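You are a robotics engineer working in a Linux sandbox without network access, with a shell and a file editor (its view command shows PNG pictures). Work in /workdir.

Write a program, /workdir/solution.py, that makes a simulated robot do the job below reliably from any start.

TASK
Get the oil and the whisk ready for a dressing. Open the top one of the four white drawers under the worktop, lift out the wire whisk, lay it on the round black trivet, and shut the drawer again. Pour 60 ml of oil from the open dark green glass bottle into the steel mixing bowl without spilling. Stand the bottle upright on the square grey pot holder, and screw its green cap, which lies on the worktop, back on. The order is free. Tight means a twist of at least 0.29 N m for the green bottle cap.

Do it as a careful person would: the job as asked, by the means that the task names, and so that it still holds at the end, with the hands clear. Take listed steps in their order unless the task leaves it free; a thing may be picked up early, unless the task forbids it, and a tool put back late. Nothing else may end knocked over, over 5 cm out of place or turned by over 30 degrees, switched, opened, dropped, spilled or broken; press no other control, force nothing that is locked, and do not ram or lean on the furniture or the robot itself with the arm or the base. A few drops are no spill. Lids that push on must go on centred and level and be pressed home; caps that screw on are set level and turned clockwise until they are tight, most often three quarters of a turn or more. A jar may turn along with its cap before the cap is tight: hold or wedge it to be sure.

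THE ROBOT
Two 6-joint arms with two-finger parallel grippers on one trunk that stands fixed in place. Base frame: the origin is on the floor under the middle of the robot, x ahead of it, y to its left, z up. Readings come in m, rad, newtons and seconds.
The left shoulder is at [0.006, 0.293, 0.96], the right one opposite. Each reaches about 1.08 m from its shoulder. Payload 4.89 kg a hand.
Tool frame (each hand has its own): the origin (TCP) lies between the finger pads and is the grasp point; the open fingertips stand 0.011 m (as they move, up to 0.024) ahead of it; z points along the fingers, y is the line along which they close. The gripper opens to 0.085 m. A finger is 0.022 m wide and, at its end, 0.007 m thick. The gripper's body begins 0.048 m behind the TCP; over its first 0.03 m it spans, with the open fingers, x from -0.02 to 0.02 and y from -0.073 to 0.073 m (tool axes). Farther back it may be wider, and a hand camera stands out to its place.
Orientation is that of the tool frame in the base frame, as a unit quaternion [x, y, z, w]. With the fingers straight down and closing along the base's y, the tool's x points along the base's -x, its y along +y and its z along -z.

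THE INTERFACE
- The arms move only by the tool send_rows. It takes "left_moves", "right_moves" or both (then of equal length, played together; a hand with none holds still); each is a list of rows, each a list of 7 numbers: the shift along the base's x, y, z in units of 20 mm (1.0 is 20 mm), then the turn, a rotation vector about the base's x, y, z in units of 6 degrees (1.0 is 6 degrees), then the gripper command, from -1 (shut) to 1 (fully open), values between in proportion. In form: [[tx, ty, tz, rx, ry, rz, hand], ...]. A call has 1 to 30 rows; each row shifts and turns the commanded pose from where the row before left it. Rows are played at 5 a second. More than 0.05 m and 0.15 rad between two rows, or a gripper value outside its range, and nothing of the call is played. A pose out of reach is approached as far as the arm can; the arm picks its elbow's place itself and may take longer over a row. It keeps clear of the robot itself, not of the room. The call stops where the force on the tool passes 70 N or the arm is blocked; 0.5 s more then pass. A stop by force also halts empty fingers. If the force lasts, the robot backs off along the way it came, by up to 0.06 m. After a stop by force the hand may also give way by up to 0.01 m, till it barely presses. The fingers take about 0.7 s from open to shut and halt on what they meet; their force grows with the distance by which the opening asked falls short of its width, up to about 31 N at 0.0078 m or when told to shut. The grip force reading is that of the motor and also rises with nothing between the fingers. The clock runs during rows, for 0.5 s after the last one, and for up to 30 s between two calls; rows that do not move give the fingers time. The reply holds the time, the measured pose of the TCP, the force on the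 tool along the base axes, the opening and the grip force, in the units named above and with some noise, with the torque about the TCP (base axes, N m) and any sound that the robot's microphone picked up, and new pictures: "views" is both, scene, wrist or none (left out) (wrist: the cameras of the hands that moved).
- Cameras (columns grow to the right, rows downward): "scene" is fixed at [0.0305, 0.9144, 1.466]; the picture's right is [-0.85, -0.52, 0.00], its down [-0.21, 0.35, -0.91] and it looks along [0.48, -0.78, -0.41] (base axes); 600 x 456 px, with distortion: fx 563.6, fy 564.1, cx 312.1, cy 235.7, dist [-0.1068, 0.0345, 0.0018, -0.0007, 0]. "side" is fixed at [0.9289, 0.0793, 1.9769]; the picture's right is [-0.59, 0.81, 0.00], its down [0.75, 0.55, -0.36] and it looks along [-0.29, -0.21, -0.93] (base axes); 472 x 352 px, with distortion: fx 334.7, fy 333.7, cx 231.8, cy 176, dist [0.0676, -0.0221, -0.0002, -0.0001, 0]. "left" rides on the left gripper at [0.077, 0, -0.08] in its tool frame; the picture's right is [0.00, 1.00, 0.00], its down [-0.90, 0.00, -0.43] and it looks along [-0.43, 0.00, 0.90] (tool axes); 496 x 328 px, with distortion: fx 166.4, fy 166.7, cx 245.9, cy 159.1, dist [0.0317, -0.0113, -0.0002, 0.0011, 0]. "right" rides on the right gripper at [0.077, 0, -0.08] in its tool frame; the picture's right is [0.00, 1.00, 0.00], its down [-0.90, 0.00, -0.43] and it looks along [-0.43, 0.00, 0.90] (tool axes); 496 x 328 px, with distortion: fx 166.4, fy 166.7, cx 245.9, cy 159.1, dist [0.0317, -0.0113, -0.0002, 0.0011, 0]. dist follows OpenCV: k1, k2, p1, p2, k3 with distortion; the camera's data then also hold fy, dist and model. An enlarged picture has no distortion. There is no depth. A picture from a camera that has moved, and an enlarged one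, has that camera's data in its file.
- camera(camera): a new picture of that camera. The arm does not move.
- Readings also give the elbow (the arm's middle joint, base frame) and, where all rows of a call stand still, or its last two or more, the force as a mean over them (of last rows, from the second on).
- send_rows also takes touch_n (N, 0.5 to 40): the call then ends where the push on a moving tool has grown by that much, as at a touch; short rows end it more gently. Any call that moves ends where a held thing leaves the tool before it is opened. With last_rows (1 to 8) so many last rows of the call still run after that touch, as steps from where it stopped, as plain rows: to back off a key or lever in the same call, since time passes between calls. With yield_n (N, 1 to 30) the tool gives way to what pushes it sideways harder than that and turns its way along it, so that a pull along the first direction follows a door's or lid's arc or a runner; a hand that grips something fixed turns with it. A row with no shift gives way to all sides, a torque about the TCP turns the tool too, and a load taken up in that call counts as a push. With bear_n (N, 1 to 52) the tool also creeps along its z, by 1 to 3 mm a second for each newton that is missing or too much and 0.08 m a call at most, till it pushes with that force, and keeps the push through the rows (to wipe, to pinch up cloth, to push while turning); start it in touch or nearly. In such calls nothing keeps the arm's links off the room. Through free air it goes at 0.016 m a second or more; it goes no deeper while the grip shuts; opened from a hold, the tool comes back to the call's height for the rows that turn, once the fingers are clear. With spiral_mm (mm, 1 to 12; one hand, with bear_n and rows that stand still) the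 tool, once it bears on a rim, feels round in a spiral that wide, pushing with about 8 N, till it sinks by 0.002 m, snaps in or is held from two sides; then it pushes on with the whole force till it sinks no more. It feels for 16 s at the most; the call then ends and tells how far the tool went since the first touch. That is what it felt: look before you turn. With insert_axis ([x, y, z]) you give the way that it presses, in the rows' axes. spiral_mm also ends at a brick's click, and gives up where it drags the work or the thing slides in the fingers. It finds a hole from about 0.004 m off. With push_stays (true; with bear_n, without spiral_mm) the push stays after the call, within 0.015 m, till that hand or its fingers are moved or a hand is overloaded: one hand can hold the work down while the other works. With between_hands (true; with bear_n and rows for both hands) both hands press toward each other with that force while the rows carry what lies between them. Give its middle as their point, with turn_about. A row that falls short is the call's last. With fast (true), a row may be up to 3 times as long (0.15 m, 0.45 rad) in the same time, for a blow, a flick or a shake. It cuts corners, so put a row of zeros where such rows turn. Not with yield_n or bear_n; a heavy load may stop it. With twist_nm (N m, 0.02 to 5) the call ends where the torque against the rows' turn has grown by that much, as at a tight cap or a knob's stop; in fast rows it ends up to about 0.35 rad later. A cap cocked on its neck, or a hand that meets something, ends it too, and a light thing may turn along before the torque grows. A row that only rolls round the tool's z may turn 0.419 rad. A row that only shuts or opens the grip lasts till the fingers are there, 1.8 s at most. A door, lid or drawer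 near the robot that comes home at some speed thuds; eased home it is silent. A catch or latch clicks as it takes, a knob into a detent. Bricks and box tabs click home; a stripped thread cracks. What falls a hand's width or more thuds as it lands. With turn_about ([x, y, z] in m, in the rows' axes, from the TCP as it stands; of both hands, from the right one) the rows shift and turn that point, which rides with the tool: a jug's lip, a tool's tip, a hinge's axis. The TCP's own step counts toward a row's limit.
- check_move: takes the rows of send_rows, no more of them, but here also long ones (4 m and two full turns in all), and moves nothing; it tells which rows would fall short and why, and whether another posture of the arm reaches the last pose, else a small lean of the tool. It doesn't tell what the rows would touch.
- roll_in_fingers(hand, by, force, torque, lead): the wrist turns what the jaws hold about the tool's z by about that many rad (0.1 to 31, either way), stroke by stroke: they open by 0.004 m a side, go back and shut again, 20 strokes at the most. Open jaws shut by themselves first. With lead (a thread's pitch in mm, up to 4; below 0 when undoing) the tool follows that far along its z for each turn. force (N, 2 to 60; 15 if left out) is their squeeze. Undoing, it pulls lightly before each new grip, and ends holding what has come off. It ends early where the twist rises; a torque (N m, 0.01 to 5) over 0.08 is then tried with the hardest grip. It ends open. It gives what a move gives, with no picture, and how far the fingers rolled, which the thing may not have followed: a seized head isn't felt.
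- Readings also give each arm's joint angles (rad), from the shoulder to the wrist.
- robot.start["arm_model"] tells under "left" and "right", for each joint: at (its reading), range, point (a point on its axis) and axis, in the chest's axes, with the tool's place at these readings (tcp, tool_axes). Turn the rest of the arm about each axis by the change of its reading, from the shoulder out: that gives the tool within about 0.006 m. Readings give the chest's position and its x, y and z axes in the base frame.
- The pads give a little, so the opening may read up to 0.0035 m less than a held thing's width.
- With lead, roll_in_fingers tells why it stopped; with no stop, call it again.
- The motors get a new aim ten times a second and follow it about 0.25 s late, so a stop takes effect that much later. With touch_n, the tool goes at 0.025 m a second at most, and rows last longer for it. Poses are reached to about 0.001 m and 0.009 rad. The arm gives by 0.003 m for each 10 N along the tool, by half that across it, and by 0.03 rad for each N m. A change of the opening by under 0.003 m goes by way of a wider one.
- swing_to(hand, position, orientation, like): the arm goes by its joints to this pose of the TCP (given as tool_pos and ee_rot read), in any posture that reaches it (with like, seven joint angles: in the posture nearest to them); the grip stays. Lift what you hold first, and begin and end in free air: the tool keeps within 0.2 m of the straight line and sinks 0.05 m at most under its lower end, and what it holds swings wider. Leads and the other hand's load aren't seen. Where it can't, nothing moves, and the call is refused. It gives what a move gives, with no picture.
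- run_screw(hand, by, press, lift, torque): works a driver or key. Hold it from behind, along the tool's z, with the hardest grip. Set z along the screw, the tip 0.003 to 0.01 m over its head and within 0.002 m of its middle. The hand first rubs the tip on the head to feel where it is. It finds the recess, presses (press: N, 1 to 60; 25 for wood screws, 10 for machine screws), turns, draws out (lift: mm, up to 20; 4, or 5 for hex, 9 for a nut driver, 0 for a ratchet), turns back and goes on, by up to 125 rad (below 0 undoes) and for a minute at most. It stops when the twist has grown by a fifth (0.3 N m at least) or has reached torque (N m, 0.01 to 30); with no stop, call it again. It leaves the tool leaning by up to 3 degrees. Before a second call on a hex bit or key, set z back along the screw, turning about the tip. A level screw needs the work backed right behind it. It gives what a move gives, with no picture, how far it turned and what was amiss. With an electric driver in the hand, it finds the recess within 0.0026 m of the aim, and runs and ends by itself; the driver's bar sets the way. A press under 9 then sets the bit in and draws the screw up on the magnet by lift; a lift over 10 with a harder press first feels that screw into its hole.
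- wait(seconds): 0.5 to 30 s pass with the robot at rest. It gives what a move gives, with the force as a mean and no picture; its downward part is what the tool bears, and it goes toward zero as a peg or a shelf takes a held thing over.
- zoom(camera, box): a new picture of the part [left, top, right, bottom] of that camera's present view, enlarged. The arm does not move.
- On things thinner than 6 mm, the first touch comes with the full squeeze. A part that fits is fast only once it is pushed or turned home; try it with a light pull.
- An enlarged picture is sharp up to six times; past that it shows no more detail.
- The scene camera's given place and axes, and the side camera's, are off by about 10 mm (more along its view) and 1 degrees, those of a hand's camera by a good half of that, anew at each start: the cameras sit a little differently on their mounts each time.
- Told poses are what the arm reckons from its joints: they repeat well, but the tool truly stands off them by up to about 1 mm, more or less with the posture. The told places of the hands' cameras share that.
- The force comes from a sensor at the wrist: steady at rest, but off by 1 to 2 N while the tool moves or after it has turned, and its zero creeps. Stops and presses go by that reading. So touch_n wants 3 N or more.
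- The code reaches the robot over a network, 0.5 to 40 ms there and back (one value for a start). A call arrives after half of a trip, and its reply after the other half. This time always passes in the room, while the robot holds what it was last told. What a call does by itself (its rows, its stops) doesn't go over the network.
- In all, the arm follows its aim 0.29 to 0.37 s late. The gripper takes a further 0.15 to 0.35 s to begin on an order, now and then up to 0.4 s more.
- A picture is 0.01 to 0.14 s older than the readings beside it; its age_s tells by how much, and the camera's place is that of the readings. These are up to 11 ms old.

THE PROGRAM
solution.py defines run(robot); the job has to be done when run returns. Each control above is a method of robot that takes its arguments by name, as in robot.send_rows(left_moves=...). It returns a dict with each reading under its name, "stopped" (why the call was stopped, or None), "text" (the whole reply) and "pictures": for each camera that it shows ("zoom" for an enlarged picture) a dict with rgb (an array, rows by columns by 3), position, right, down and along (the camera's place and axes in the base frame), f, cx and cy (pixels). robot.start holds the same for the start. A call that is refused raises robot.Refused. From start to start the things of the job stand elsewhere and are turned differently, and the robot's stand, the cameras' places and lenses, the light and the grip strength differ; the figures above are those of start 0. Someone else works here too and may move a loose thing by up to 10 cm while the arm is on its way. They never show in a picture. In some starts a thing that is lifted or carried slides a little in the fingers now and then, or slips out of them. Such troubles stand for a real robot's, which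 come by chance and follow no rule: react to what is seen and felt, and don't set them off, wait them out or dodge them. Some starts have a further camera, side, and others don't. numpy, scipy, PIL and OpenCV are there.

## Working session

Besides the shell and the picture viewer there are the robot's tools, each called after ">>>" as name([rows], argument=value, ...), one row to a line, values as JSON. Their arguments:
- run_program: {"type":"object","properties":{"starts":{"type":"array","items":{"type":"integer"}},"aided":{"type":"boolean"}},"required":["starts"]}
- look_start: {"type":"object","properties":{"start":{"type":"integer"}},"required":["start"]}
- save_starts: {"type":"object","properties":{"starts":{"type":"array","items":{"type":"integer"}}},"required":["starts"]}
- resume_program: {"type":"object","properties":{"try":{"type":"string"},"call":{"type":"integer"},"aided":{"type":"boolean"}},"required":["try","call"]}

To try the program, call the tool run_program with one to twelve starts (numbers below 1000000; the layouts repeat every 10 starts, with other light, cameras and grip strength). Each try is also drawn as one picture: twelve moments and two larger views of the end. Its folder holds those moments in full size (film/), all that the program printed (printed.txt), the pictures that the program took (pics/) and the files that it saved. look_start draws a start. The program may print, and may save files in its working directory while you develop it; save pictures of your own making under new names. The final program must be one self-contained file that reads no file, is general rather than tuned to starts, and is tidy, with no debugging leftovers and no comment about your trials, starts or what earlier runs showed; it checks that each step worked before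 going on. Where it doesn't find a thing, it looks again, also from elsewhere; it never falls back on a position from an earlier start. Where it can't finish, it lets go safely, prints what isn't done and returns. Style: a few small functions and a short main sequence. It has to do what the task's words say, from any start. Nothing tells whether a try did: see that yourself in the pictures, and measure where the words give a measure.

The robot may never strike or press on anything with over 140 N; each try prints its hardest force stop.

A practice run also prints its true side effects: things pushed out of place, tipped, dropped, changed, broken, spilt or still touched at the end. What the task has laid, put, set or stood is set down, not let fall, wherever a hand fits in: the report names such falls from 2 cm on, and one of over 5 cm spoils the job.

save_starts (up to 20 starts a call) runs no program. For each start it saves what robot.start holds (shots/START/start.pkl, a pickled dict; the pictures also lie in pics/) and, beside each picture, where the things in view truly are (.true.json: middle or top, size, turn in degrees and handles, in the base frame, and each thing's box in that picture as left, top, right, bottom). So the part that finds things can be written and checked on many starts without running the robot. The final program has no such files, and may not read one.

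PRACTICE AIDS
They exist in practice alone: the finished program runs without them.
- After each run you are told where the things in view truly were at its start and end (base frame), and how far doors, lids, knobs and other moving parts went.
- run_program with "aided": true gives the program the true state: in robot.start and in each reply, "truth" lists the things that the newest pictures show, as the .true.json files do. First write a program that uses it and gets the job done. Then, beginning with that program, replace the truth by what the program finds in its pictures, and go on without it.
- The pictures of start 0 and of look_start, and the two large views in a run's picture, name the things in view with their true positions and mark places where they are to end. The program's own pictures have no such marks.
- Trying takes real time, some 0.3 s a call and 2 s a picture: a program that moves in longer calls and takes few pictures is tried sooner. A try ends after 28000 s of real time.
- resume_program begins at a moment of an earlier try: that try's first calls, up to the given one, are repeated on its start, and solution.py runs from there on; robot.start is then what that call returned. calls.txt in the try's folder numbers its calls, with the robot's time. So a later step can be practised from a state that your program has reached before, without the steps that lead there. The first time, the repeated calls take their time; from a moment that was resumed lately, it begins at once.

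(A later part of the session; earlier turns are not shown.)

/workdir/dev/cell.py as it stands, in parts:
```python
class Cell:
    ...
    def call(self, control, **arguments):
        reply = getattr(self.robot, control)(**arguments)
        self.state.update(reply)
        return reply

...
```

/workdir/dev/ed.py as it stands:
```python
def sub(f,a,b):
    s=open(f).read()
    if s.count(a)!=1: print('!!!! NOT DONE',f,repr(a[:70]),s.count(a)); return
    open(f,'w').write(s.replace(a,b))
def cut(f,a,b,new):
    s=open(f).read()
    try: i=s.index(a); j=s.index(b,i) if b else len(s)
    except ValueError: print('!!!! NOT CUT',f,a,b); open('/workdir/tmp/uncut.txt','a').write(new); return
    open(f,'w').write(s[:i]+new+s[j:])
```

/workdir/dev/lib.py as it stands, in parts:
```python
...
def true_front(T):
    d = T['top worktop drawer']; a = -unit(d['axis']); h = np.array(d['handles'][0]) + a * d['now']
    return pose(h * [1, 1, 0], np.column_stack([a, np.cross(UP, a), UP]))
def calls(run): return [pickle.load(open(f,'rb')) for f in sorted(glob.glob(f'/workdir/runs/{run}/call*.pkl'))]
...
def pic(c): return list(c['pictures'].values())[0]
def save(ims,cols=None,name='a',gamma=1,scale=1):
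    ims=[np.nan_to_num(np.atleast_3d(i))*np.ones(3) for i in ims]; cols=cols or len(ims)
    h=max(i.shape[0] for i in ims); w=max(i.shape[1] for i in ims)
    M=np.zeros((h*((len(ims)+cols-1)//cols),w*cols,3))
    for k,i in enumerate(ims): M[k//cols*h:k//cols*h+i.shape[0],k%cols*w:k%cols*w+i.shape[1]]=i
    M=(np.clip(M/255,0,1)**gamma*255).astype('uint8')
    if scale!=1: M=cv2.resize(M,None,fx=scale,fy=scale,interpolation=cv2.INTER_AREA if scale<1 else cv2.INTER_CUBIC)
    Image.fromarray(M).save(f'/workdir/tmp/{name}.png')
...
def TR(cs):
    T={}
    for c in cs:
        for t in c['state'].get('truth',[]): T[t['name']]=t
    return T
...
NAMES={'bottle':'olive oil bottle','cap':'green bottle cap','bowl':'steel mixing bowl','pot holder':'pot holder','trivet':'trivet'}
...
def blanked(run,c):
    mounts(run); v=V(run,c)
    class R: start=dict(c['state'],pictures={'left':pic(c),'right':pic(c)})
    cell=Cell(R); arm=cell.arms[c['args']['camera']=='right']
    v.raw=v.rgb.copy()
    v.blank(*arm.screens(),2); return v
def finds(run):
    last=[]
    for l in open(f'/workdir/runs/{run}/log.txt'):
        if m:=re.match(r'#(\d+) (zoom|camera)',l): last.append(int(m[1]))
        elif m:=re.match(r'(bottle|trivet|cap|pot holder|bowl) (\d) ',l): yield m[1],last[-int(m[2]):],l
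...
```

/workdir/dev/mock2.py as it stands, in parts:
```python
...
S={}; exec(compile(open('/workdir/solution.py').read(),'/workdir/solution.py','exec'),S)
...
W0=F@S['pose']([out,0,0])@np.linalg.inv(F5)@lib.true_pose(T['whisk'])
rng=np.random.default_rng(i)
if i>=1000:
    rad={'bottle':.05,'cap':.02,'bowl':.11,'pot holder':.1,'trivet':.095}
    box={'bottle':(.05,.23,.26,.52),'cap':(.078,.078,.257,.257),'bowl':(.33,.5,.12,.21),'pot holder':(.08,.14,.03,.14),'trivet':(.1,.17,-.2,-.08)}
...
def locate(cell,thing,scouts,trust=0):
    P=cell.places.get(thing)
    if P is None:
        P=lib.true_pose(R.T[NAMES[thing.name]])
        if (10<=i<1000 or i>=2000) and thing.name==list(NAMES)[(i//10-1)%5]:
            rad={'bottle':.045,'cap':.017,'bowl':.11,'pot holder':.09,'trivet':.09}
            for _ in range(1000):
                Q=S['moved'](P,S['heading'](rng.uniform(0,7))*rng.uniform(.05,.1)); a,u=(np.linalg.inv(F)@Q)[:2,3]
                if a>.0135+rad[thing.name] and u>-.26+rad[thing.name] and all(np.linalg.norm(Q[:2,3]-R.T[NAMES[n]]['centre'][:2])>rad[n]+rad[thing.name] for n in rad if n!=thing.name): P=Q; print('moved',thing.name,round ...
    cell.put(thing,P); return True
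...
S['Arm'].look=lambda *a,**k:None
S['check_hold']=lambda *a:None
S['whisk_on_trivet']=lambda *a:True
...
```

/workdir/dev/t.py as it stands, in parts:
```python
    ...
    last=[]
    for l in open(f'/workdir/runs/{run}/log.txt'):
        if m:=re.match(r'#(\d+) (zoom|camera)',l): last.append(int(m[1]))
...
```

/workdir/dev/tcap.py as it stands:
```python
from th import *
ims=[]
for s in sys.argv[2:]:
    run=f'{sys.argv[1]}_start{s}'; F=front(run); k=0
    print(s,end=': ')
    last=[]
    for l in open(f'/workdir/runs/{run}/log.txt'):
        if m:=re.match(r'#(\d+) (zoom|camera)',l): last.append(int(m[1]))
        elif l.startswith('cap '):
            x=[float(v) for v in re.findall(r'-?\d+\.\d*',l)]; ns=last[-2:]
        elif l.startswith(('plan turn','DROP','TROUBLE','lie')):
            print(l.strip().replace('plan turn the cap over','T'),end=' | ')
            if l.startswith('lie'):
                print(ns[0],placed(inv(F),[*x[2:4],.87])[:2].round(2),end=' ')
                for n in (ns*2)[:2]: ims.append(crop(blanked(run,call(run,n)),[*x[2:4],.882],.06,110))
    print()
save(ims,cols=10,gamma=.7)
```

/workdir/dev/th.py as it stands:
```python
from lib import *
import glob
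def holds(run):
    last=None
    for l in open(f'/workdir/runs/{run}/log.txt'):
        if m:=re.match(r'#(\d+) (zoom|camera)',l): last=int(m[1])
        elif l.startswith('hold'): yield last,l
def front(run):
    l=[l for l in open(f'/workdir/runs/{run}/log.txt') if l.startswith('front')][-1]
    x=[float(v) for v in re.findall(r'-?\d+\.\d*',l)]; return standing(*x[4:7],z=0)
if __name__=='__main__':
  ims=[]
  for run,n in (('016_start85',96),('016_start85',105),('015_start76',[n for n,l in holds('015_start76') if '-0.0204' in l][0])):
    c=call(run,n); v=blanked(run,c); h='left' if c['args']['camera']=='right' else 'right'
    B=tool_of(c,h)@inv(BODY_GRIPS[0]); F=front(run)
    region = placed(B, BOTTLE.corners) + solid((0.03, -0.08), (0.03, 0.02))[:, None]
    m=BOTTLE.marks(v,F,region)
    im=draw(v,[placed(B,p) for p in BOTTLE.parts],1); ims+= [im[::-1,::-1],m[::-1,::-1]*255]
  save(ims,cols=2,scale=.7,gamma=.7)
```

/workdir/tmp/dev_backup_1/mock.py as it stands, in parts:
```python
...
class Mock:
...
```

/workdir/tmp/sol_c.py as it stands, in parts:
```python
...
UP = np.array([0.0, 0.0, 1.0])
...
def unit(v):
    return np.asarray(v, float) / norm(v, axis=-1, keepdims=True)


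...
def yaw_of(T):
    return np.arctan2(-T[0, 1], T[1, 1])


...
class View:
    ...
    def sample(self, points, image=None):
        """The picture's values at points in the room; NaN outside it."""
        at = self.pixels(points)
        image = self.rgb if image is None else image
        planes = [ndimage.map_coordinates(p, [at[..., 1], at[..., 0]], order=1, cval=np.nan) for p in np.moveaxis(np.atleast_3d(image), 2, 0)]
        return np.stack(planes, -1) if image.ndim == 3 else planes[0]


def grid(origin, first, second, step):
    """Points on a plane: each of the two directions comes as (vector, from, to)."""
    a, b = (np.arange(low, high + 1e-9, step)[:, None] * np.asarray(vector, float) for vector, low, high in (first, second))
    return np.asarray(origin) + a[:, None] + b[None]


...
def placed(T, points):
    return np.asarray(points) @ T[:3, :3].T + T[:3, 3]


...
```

>>> run_program(starts=[0,2,5,7,8], aided=true)

```text
start 0: the program ran to its end; ended at 86 s after 94 calls; force stops 0; side effects: none; picture: runs/022_start0/film.png
truly, at the start (base frame, m): top worktop drawer middle [0.828, -0.329, 0.746], slid to 0.0 (shut 0.0, open 0.475); trivet middle [0.66, -0.381, 0.879], turned -46.0 degrees; olive oil bottle middle [0.932, 0.04, 1.016], turned 148.0 degrees; steel mixing bowl middle [1.065, -0.307, 0.922], turned -49.0 degrees; pot holder middle [0.814, -0.15, 0.876], turned -142.0 degrees
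truly, at the end (base frame, m): top worktop drawer middle [0.828, -0.329, 0.746], slid to 0.0 (shut 0.0, open 0.475); trivet middle [0.66, -0.381, 0.879], turned -46.0 degrees; olive oil bottle middle [0.808, -0.139, 1.026], turned 92.0 degrees; steel mixing bowl middle [1.065, -0.307, 0.922], turned -49.0 degrees; pot holder middle [0.814, -0.15, 0.876], turned -142.0 degrees
truly, parts that move: top worktop drawer slides from 0 (shut) to 475 (open) mm: 0 at the start, 0 to 0 on the way, 0 at the end; second worktop drawer slides from 0 (shut) to 475 (open) mm: 0 at the start, 0 to 0 on the way, 0 at the end
0 no arm can turn the cap over

start 2: the program ran to its end; ended at 103 s after 118 calls; force stops 0; side effects: none; picture: runs/022_start2/film.png
truly, at the start (base frame, m): top worktop drawer middle [0.918, -0.247, 0.746], slid to 0.0 (shut 0.0, open 0.475); trivet middle [0.799, -0.339, 0.879], turned 3.0 degrees; olive oil bottle middle [0.881, 0.206, 1.016], turned 70.0 degrees; steel mixing bowl middle [1.02, -0.05, 0.922], turned -90.0 degrees; pot holder middle [0.8, -0.13, 0.876], turned -90.0 degrees
truly, at the end (base frame, m): top worktop drawer middle [0.918, -0.247, 0.746], slid to 0.0 (shut 0.0, open 0.475); trivet middle [0.799, -0.339, 0.879], turned 3.0 degrees; olive oil bottle middle [0.786, -0.129, 1.026], turned 0.0 degrees; steel mixing bowl middle [1.02, -0.05, 0.922], turned -90.0 degrees; pot holder middle [0.8, -0.13, 0.876], turned -90.0 degrees
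truly, parts that move: top worktop drawer slides from 0 (shut) to 475 (open) mm: 0 at the start, 0 to 0 on the way, 0 at the end; kitchen scale tare button slides from 0 (shut) to 2 (open) mm: -0 at the start, -0 to -0 on the way, -0 at the end; second worktop drawer slides from 0 (shut) to 475 (open) mm: 0 at the start, 0 to 0 on the way, 0 at the end
0 no arm can turn the cap over

start 5: the program ran to its end; ended at 169 s after 131 calls; force stops 0; side effects: olive oil/cap on the floor; olive oil/cap was dropped, not set down; picture: runs/022_start5/film.png
truly, at the start (base frame, m): top worktop drawer middle [0.895, 0.192, 0.746], slid to 0.0 (shut 0.0, open 0.475); trivet middle [0.928, -0.02, 0.879], turned -50.0 degrees; olive oil bottle middle [0.488, 0.374, 1.016], turned 16.0 degrees; steel mixing bowl middle [0.876, 0.413, 0.922], turned -25.0 degrees; pot holder middle [0.741, 0.129, 0.876], turned 159.0 degrees; green bottle cap middle [0.594, 0.255, 0.881], turned -45.0 degrees
truly, at the end (base frame, m): top worktop drawer middle [0.895, 0.192, 0.746], slid to 0.0 (shut 0.0, open 0.475); trivet middle [0.928, -0.02, 0.879], turned -50.0 degrees; olive oil bottle middle [0.749, 0.142, 1.026], turned 0.0 degrees; steel mixing bowl middle [0.876, 0.413, 0.922], turned -25.0 degrees; pot holder middle [0.741, 0.129, 0.876], turned 159.0 degrees; oven glove middle [0.669, 0.656, 0.884], turned -54.0 degrees
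truly, parts that move: top worktop drawer slides from 0 (shut) to 475 (open) mm: 0 at the start, 0 to 0 on the way, 0 at the end; oven temperature dial turns from 0 (shut) to 280 (open) degrees: 0 at the start, 0 to 0 on the way, 0 at the end; second worktop drawer slides from 0 (shut) to 475 (open) mm: 0 at the start, 0 to 0 on the way, 0 at the end
0 ok
1 the cap slipped out of the left hand

start 7: the program ran to its end; ended at 91 s after 80 calls; force stops 0; side effects: none; picture: runs/022_start7/film.png
truly, at the start (base frame, m): top worktop drawer middle [0.965, 0.262, 0.746], slid to 0.0 (shut 0.0, open 0.475); trivet middle [0.989, 0.03, 0.879], turned -130.0 degrees; olive oil bottle middle [0.725, 0.399, 1.016], turned 171.0 degrees; steel mixing bowl middle [0.898, 0.474, 0.922], turned -45.0 degrees; pot holder middle [0.842, 0.194, 0.876], turned -23.0 degrees
truly, at the end (base frame, m): top worktop drawer middle [0.965, 0.262, 0.746], slid to 0.0 (shut 0.0, open 0.475); trivet middle [0.989, 0.03, 0.879], turned -130.0 degrees; olive oil bottle middle [0.837, 0.187, 1.026], turned -177.0 degrees; steel mixing bowl middle [0.898, 0.474, 0.922], turned -45.0 degrees; pot holder middle [0.842, 0.193, 0.876], turned -23.0 degrees; green bottle cap middle [0.708, 0.249, 0.881], turned 33.0 degrees; tomato slice middle [1.11, 0.337, 0.887], turned -126.0 degrees; tomato slice middle [1.109, 0.303, 0.877], turned 54.0 degrees; tomato slice middle [1.114, 0.352, 0.882], turned 107.0 degrees; oven glove middle [0.74, 0.727, 0.884], turned -54.0 degrees; tomato slice middle [1.128, 0.291, 0.882], turned -159.0 degrees; clear plastic bowl middle [1.138, 0.325, 0.906], turned -45.0 degrees; tomato slice middle [1.133, 0.361, 0.877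], turned -143.0 degrees; tomato slice middle [1.143, 0.295, 0.887], turned 125.0 degrees
truly, parts that move: top worktop drawer slides from 0 (shut) to 475 (open) mm: 0 at the start, 0 to 0 on the way, 0 at the end; kitchen scale tare button slides from 0 (shut) to 2 (open) mm: -0 at the start, -0 to -0 on the way, -0 at the end; second worktop drawer slides from 0 (shut) to 475 (open) mm: 0 at the start, 0 to 0 on the way, 0 at the end
0 the cap slipped out of the left hand

start 8: the program ran to its end; ended at 214 s after 186 calls; force stops 0; side effects: olive oil/cap on the floor; picture: runs/022_start8/film.png
truly, at the start (base frame, m): top worktop drawer middle [0.758, -0.258, 0.746], slid to 0.0 (shut 0.0, open 0.475); trivet middle [0.579, -0.231, 0.879], turned 162.0 degrees; olive oil bottle middle [0.957, 0.04, 1.016], turned 70.0 degrees; steel mixing bowl middle [0.969, -0.24, 0.922], turned 122.0 degrees; pot holder middle [0.756, -0.092, 0.876], turned -135.0 degrees
truly, at the end (base frame, m): top worktop drawer middle [0.758, -0.258, 0.746], slid to 0.0 (shut 0.0, open 0.475); trivet middle [0.579, -0.231, 0.879], turned 162.0 degrees; olive oil bottle middle [0.744, -0.083, 1.026], turned 1.0 degrees; steel mixing bowl middle [0.969, -0.24, 0.922], turned 122.0 degrees; pot holder middle [0.756, -0.092, 0.876], turned -135.0 degrees
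truly, parts that move: top worktop drawer slides from 0 (shut) to 475 (open) mm: 0 at the start, 0 to 0 on the way, 0 at the end; kitchen scale tare button slides from 0 (shut) to 2 (open) mm: -0 at the start, -0 to -0 on the way, -0 at the end; second worktop drawer slides from 0 (shut) to 475 (open) mm: 0 at the start, 0 to 0 on the way, 0 at the end; oven temperature dial turns from 0 (shut) to 280 (open) degrees: 0 at the start, 0 to 0 on the way, 0 at the end
0 the cap isn't to be seen
```

```bash
cd /workdir/dev; ./mk; python3 tcap.py 022 0 2 5 7 8
```

```text
0: DROP | lie 0.52 0.45 0.28 | 93 [0.19 0.32] T -0.0016 ['left'] | TROUBLE no arm can turn the cap over | 
2: DROP | lie 0.31 0.64 -0.5 | 115 [0.19 0.2 ] T -0.0286 ['right'] | TROUBLE no arm can turn the cap over | 
5: DROP | lie 0.7 0.79 1.02 | 81 [0.12 0.18] T 0.003 ['right'] | lie 0.65 1.0 -0.55 | 105 [0.07 0.26] T 0.0151 ['left'] | lie 1.51 1.12 -0.49 | 123 [0.07 0.25] TROUBLE the cap slipped out of the left hand | 
7: DROP | lie 0.92 0.9 1.05 | 72 [0.07 0.23] T 0.003 ['left'] | TROUBLE the cap slipped out of the left hand | 
8: DROP | TROUBLE the cap isn't to be seen | 
```

```bash
cd /workdir/runs; grep -B5 "slipped" 022*/log.txt | cut -c1-170 | sed 's/\/log.txt//'
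```

```text
022_start5-cap 2 0.57 0.69 [0.5917 0.2547 0.0319] 0.39
022_start5-#128 163.0 send l 13 [0.5911, 0.2444, 0.8969] [0.5, 0.0, 0.1] [-0.01, 0.06, 0.04] 0.0549 
022_start5-#129 165.1 send l 1 [0.591, 0.2444, 0.8971] [0.7, 0.4, -0.1] [-0.03, 0.08, 0.05] 0.0329 
022_start5-#130 166.7 send l 5 [0.5905, 0.2445, 0.9473] [1.4, -0.3, -0.9] [0.1, 0.15, 0.1] 0.0329 
022_start5-#131 168.9 send l 6 [0.6116, 0.266, 1.061] [1.3, -0.2, -1.0] [0.1, 0.16, 0.07] 0.0 stopped in row 6 (left hand): the held thing left the tool; the comm
022_start5:TROUBLE the cap slipped out of the left hand
--
022_start7-cap 2 0.37 0.68 [0.6837 0.3167 0.1645] 0.44
022_start7-#77 84.5 send l 14 [0.6768, 0.323, 0.8984] [-0.1, 0.2, -0.2] [-0.03, -0.03, 0.0] 0.0551 
022_start7-#78 86.5 send l 1 [0.6767, 0.3228, 0.8987] [-0.2, 0.2, -0.4] [-0.04, -0.03, 0.0] 0.0329 
022_start7-#79 88.1 send l 5 [0.6764, 0.3236, 0.9479] [0.0, -0.1, -0.5] [-0.02, -0.03, 0.0] 0.0329 
022_start7-#80 90.6 send l 30 [0.7141, 0.3147, 0.9924] [-0.6, -1.0, -0.8] [0.05, -0.16, 0.03] 0.0 stopped in row 10 (left hand): the held thing left the tool; the
022_start7:TROUBLE the cap slipped out of the left hand
```

View /workdir/tmp/a.png

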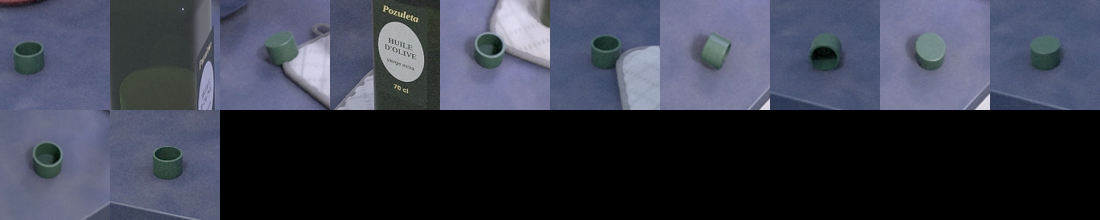

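```bash
cd /workdir/dev; cat mock.py; cat > t.py <<'E'
from lib import *
import mock
for i in range(10):
    T=TR(calls(f'005_start{10+i}'))
    R=mock.Mock(globals(),i); F=true_front(R.T); I=inv(F)
    W=placed(inv(true_front(T)),T['whisk']['centre'])+[T['top worktop drawer']['now'],0,0]
    print(i,I[:2,3].round(2),round(np.degrees(yaw_of(I))),*[n[:3]+str(placed(I,R.T[NAMES[n]]['centre'])[:2].round(2)) for n in NAMES],W[:2].round(2),round(T['whisk']['yaw']+np.degrees(yaw_of(I))))
E
python3 t.py
```

```text
import pickle, json, sys, runpy, os
import numpy as np
from scipy.spatial.transform import Rotation
def load(i):
    s=pickle.load(open(f'/workdir/shots/{i}/start.pkl','rb'))
    T={}
    for c in s['pictures']:
        for t in json.load(open(f'/workdir/shots/{i}/pics/000_{c}.true.json'))['things']: T[t['name']]=t
    d=T['top worktop drawer']; a=-np.array(d['axis'])/np.linalg.norm(d['axis']); T['green bottle cap']=dict(name='green bottle cap',yaw=0,foot_top_z=[.87,.892],centre=np.array(d['handles'][0])+0.078*a+0.257*np.cross([0,0,1],a)+[0,0,.119])
    s['truth']=list(T.values())
    return s,T
class Mock:
    class Refused(Exception): pass
    def __init__(self,S,i):
        self.S=S; self.start,self.T=load(i); self.s={k:v for k,v in self.start.items() if k!='pictures'}; self.s['text']=''
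        self.P={h:S['pose'](self.s[h+'_tool_pos'],Rotation.from_quat(self.s[h+'_ee_rot']).as_matrix()) for h in ('left','right')}
    def send_rows(self,**a):
        for h in ('left','right'):
            for r in a.get(h+'_moves',[]):
                r=np.array(r); assert np.linalg.norm(r[:3])<=2.5 and np.linalg.norm(r[3:6])*6<=np.degrees(0.42), r
                P=self.P[h]=self.S['pose'](self.P[h][:3,3]+r[:3]*.02,Rotation.from_rotvec(np.radians(r[3:6]*6)).as_matrix()@self.P[h][:3,:3])
                self.s['time_s']=round(self.s['time_s']+0.2,1)
            if h+'_moves' in a:
                q=self.S['ik'](h,P)[0]; self.s[h+'_joint angles']=np.insert(q,2,0); self.s[h+'_tool_pos']=P[:3,3].round(4); self.s[h+'_ee_rot']=Rotation.from_matrix(P[:3,:3]).as_quat()
        self.s['time_s']+=0.5
        return dict(self.s)
    def camera(self,**a): return dict(stopped=None,text='',pictures={})
    zoom=camera
    def wait(self,**a): return dict(self.s)
if __name__=='__main__':
    os.chdir('/workdir/tmp'); S=runpy.run_path('/workdir/solution.py'); S['run'](Mock(S,int(sys.argv[1])))
0 [-0.57 -0.35] 45 bot[0.06 0.33] cap[0.08 0.26] bow[0.4  0.18] pot[0.11 0.12] tri[ 0.16 -0.16] [0.26 0.09] -132
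1 [-0.57  0.55] -45 bot[0.22 0.37] cap[0.08 0.26] bow[0.34 0.18] pot[0.08 0.1 ] tri[ 0.12 -0.12] [ 0.24 -0.02] -53
2 [-0.67  0.25] 0 bot[0.21 0.45] cap[0.08 0.26] bow[0.35 0.2 ] pot[0.13 0.12] tri[ 0.13 -0.09] [ 0.39 -0.02] -178
3 [-0.52  0.55] -45 bot[0.05 0.44] cap[0.08 0.26] bow[0.45 0.14] pot[0.08 0.11] tri[ 0.1  -0.14] [0.32 0.04] 112
4 [-0.57  0.45] -45 bot[0.18 0.49] cap[0.08 0.26] bow[0.41 0.2 ] pot[0.13 0.12] tri[ 0.1  -0.12] [0.35 0.09] 12
5 [-0.52  0.5 ] -45 bot[0.09 0.42] cap[0.08 0.26] bow[0.39 0.17] pot[0.09 0.06] tri[ 0.12 -0.17] [0.34 0.12] 23
6 [-0.52  0.55] -45 bot[0.12 0.5 ] cap[0.08 0.26] bow[0.48 0.17] pot[0.1  0.06] tri[ 0.12 -0.19] [0.21 0.04] -167
7 [-0.62  0.5 ] -45 bot[0.17 0.27] cap[0.08 0.26] bow[0.35 0.2 ] pot[0.11 0.04] tri[ 0.1  -0.18] [0.28 0.1 ] -157
8 [-0.47 -0.35] 45 bot[0.18 0.35] cap[0.08 0.26] bow[0.38 0.16] pot[0.13 0.12] tri[ 0.1  -0.11] [ 0.11 -0.01] -95
9 [-0.62  0.3 ] -45 bot[0.21 0.45] cap[0.08 0.26] bow[0.49 0.18] pot[0.12 0.13] tri[ 0.1  -0.19] [0.31 0.04] 111
```

```bash
cd /workdir/dev; python3 - <<'E'
from ed import *
sub('mock2.py',"if i>=1000:\n    rad","""if i>=3000:
    dx,dy=rng.choice([-.05,0,0,.05]),rng.choice([-.1,-.05,.05,.1]); sh=-F[:3,:2]@[dx,dy]; F=S['moved'](F,sh); W0=S['moved'](W0,sh); print('stand',np.linalg.inv(F)[:2,3].round(2))
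    for n in NAMES.values(): R.T[n]['centre']=np.array(R.T[n]['centre'])+sh
    R.T[NAMES['bottle']]['yaw']=rng.uniform(0,360)
elif i>=1000:
    rad""")
sub('mock2.py',"(10<=i<1000 or i>=2000)","(10<=i<1000 or 2000<=i<3000)")
sub('mock2.py',"S['check_hold']=","S['right_cap']=lambda cell:cell.locate(S['CAP'])\nS['check_hold']=")
E
./mocks 3000 3059 > ../tmp/mocks3000.txt; grep -c "|Done" ../tmp/mocks3000.txt;  grep -v "\]|Done" ../tmp/mocks3000.txt | cut -c1-250
```

```text
59
stand [-0.42 -0.25]|move_whisk: no arm can take the whisk|Not done: whisk on the trivet|3008 sim 242 cpu 17|
```

```bash
cd /workdir/runs; for d in 018*; do echo -n "$d: "; grep -B1 "^stroke" $d/log.txt | grep -v "^--" | tail -4 | python3 -c "
import sys,re
for l in sys.stdin:
    if l.startswith('#'): print(re.findall(r'\[.*?\]',l)[2],end=' ')
    else: w=l.split(); print(round(float(w[1]),2),round(float(w[2]),1),end=' | ')
print()"; done; grep -h "heard" 018*/log.txt | sed 's/.*heard/heard/' | sort | uniq -c; grep -H "heard" 018*/log.txt | cut -c1-140 | head
```

```text
018_start100: [0.09, -0.05, 0.02] 0.39 4.6 | [-0.04, -0.04, -0.08] 0.12 4.7 | 
018_start101: [0.1, -0.03, -0.31] 0.06 4.7 | [-0.03, -0.07, -0.05] 0.02 4.8 | 
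018_start102: 
018_start103: [-0.16, 0.01, -0.03] 0.7 4.9 | [0.04, -0.05, 0.11] 0.02 4.9 | 
018_start104: [-0.07, 0.04, -0.39] 0.6 4.8 | [0.08, 0.09, 0.07] 0.03 4.8 | 
018_start105: [0.02, 0.01, -0.41] 0.04 6.3 | [-0.07, -0.12, 0.0] 0.03 6.4 | 
018_start106: [-0.06, -0.02, -0.42] 0.11 4.8 | [-0.02, 0.05, -0.16] 0.15 4.9 | 
018_start107: [0.03, 0.13, -0.13] 0.13 4.8 | [0.01, 0.01, -0.13] 0.02 4.9 | 
018_start108: [-0.05, -0.14, -0.32] 0.19 4.9 | [-0.01, -0.07, -0.16] 0.02 4.9 | 
018_start109: [0.06, -0.01, -0.53] 0.07 6.3 | [0.0, 0.04, -0.12] 0.04 6.4 | 
018_start115: [0.14, 0.09, -0.47] 0.05 6.3 | [-0.02, -0.01, -0.04] 0.02 6.4 | 
018_start119: [0.15, 0.07, -0.13] 0.65 4.8 | [-0.04, 0.0, 0.06] 0.02 4.9 | 
      1 heard: click stopped in row 11 (left hand): the force on the tool changed by as much as was asked; the commanded pose now lies on the row's line, as far along as the tool got
      4 heard: click stopped in row 11 (right hand): the force on the tool changed by as much as was asked; the commanded pose now lies on the row's line, as far along as the tool got
      2 heard: click stopped in row 12 (left hand): the force on the tool changed by as much as was asked; the commanded pose now lies on the row's line, as far along as the tool got
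      3 heard: click stopped in row 12 (right hand): the force on the tool changed by as much as was asked; the commanded pose now lies on the row's line, as far along as the tool got
      1 heard: click stopped in row 13 (right hand): the force on the tool changed by as much as was asked; the commanded pose now lies on the row's line, as far along as the tool got
      1 heard: click stopped in row 9 (left hand): the force on the tool changed by as much as was asked; the commanded pose now lies on the row's line, as far along as the tool got
      1 heard: thud, thud stopped in row 26 (right hand): the held thing left the tool; the commanded pose is now the measured one
018_start100/log.txt:#72 100.2 send l 13 [0.6555, -0.147, 0.764] [0.2, 3.1, -0.8] [0.1, 0.07, -0.11] 0.0117 stopped in row 9 (left hand): th
018_start101/log.txt:#72 98.0 send r 14 [0.7891, 0.0139, 0.764] [3.4, -4.1, 0.5] [0.06, 0.01, 0.08] 0.0116 stopped in row 12 (right hand): t
018_start102/log.txt:#87 155.8 send l 11 [0.6675, -0.2475, 0.764] [-1.9, 0.7, 0.1] [0.07, 0.03, 0.1] 0.0117 stopped in row 11 (left hand): t
018_start102/log.txt:#223 300.3 send r 30 [0.761, -0.0666, 1.2847] [-0.3, 3.1, 0.4] [-0.44, 0.03, -0.1] 0.0 stopped in row 26 (right hand): 
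018_start103/log.txt:#88 130.7 send r 14 [0.754, -0.0227, 0.7643] [3.2, -4.4, 0.2] [0.04, 0.15, 0.21] 0.0115 stopped in row 11 (right hand):
018_start104/log.txt:#76 116.0 send r 14 [0.7201, 0.0801, 0.7653] [0.1, -0.5, 0.6] [-0.07, -0.02, 0.13] 0.0117 stopped in row 12 (right hand
018_start105/log.txt:#76 113.0 send r 13 [0.7189, 0.0139, 0.7639] [1.3, -6.0, -0.3] [-0.11, -0.01, 0.04] 0.0117 stopped in row 11 (right han
018_start106/log.txt:#71 107.8 send r 13 [0.7519, -0.0226, 0.7647] [-0.4, -1.1, 0.5] [-0.1, 0.06, 0.17] 0.0116 stopped in row 11 (right hand
018_start107/log.txt:#74 107.6 send r 14 [0.7875, 0.0841, 0.7643] [2.3, -3.8, -0.4] [0.14, -0.01, 0.13] 0.0116 stopped in row 12 (right hand
018_start108/log.txt:#72 96.9 send r 14 [0.5837, -0.0775, 0.7653] [0.0, 0.5, 0.1] [0.03, 0.05, -0.04] 0.0115 stopped in row 13 (right hand):
```

```bash
cd /workdir/dev; cat > t.py <<'E'
from th import *
ims=[]
for s in (100,101,103,104,105,106,107,109):
    run=f'018_start{s}'; near=[]
    for name,ns,l in finds(run):
        if name!='bottle': continue
        x=[float(v) for v in re.findall(r'-?\d+\.\d*',l)]
        for n in ns:
            c=call(run,n); p=np.array(pic(c)['position'])
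            if norm(p[:2]-x[2:4])<0.23: near.append((n,x))
    for (n,x),z in ((near[0],.87),(near[-1],.8805)):
        v=blanked(run,call(run,n)); v.rgb=v.raw; foot=np.array([*x[2:4],z]); d=unit((foot-v.eye)*[1,1,0])
        im=v.sample(grid(foot,(-UP,-.17,0.0),(np.cross(d,UP),-.05,.05),.0007)); im=np.nan_to_num(im); im=im/np.median(im[:,50:90,1])*110
        ims.append(im)
save(ims,cols=8)
E
python3 t.py
```

```text
(no output)
```

View /workdir/tmp/a.png

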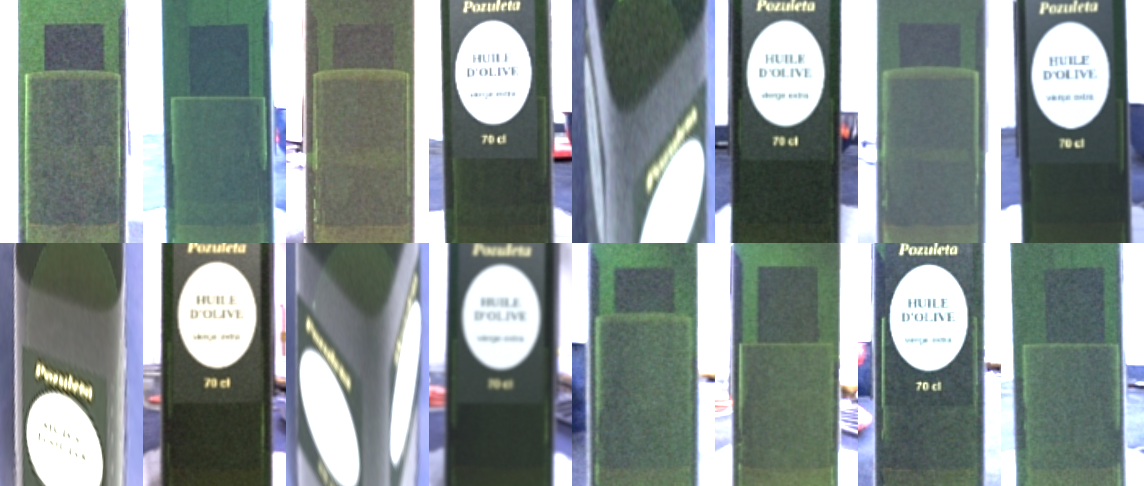

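```bash
cd /workdir/dev; ls; cat mk; cat parts.txt; wc -l *.py; python3 -c "import black" ; python3 -c "import yapf"; python3 -c "import autopep8"; python3 -c "import pyflakes"; python3 --version
```

```text
arm.py
bottle0.py
cap.py
cell.py
counter.py
d1.py
d2.py
d3.py
dbg.py
drawer.py
drawer0.py
e2.py
e3.py
e4.py
e6.py
e7.py
e8.py
e9.py
ed.py
errs.py
fit.py
kin.py
lg
lib.py
main0.py
mk
mkdata.py
mkw.py
mock.py
mock2.py
mocks
motion.py
mount.py
oil.py
old
parts.txt
pl
plans
stubs.py
survey.py
t.py
t2.py
t3.py
t4.py
tcap.py
th.py
things.py
tp.py
view.py
#!/bin/bash
cd /workdir/dev; cat $(for p in $(cat parts.txt) dbg ${@:-main0}; do echo $p.py; done) > ../solution.py
kin motion view fit mount counter things arm cell survey drawer oil cap
   202 arm.py
    55 bottle0.py
   159 cap.py
   126 cell.py
    41 counter.py
    20 d1.py
    12 d2.py
    12 d3.py
    30 dbg.py
   171 drawer.py
    19 drawer0.py
    32 e2.py
    29 e3.py
    49 e4.py
    16 e6.py
    37 e7.py
    14 e8.py
    24 e9.py
     9 ed.py
    17 errs.py
    98 fit.py
    95 kin.py
   140 lib.py
    32 main0.py
    14 mkdata.py
    14 mkw.py
    31 mock.py
    74 mock2.py
    98 motion.py
    21 mount.py
   217 oil.py
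     1 stubs.py
    42 survey.py
    15 t.py
    32 t2.py
     9 t3.py
    16 t4.py
    17 tcap.py
    19 th.py
   117 things.py
    15 tp.py
    72 view.py
  2263 total
Python 3.13.15Traceback (most recent call last):
  File "<string>", line 1, in <module>
    import black
ModuleNotFoundError: No module named 'black'
Traceback (most recent call last):
  File "<string>", line 1, in <module>
    import yapf
ModuleNotFoundError: No module named 'yapf'
Traceback (most recent call last):
  File "<string>", line 1, in <module>
    import autopep8
ModuleNotFoundError: No module named 'autopep8'
Traceback (most recent call last):
  File "<string>", line 1, in <module>
    import pyflakes
ModuleNotFoundError: No module named 'pyflakes'
```

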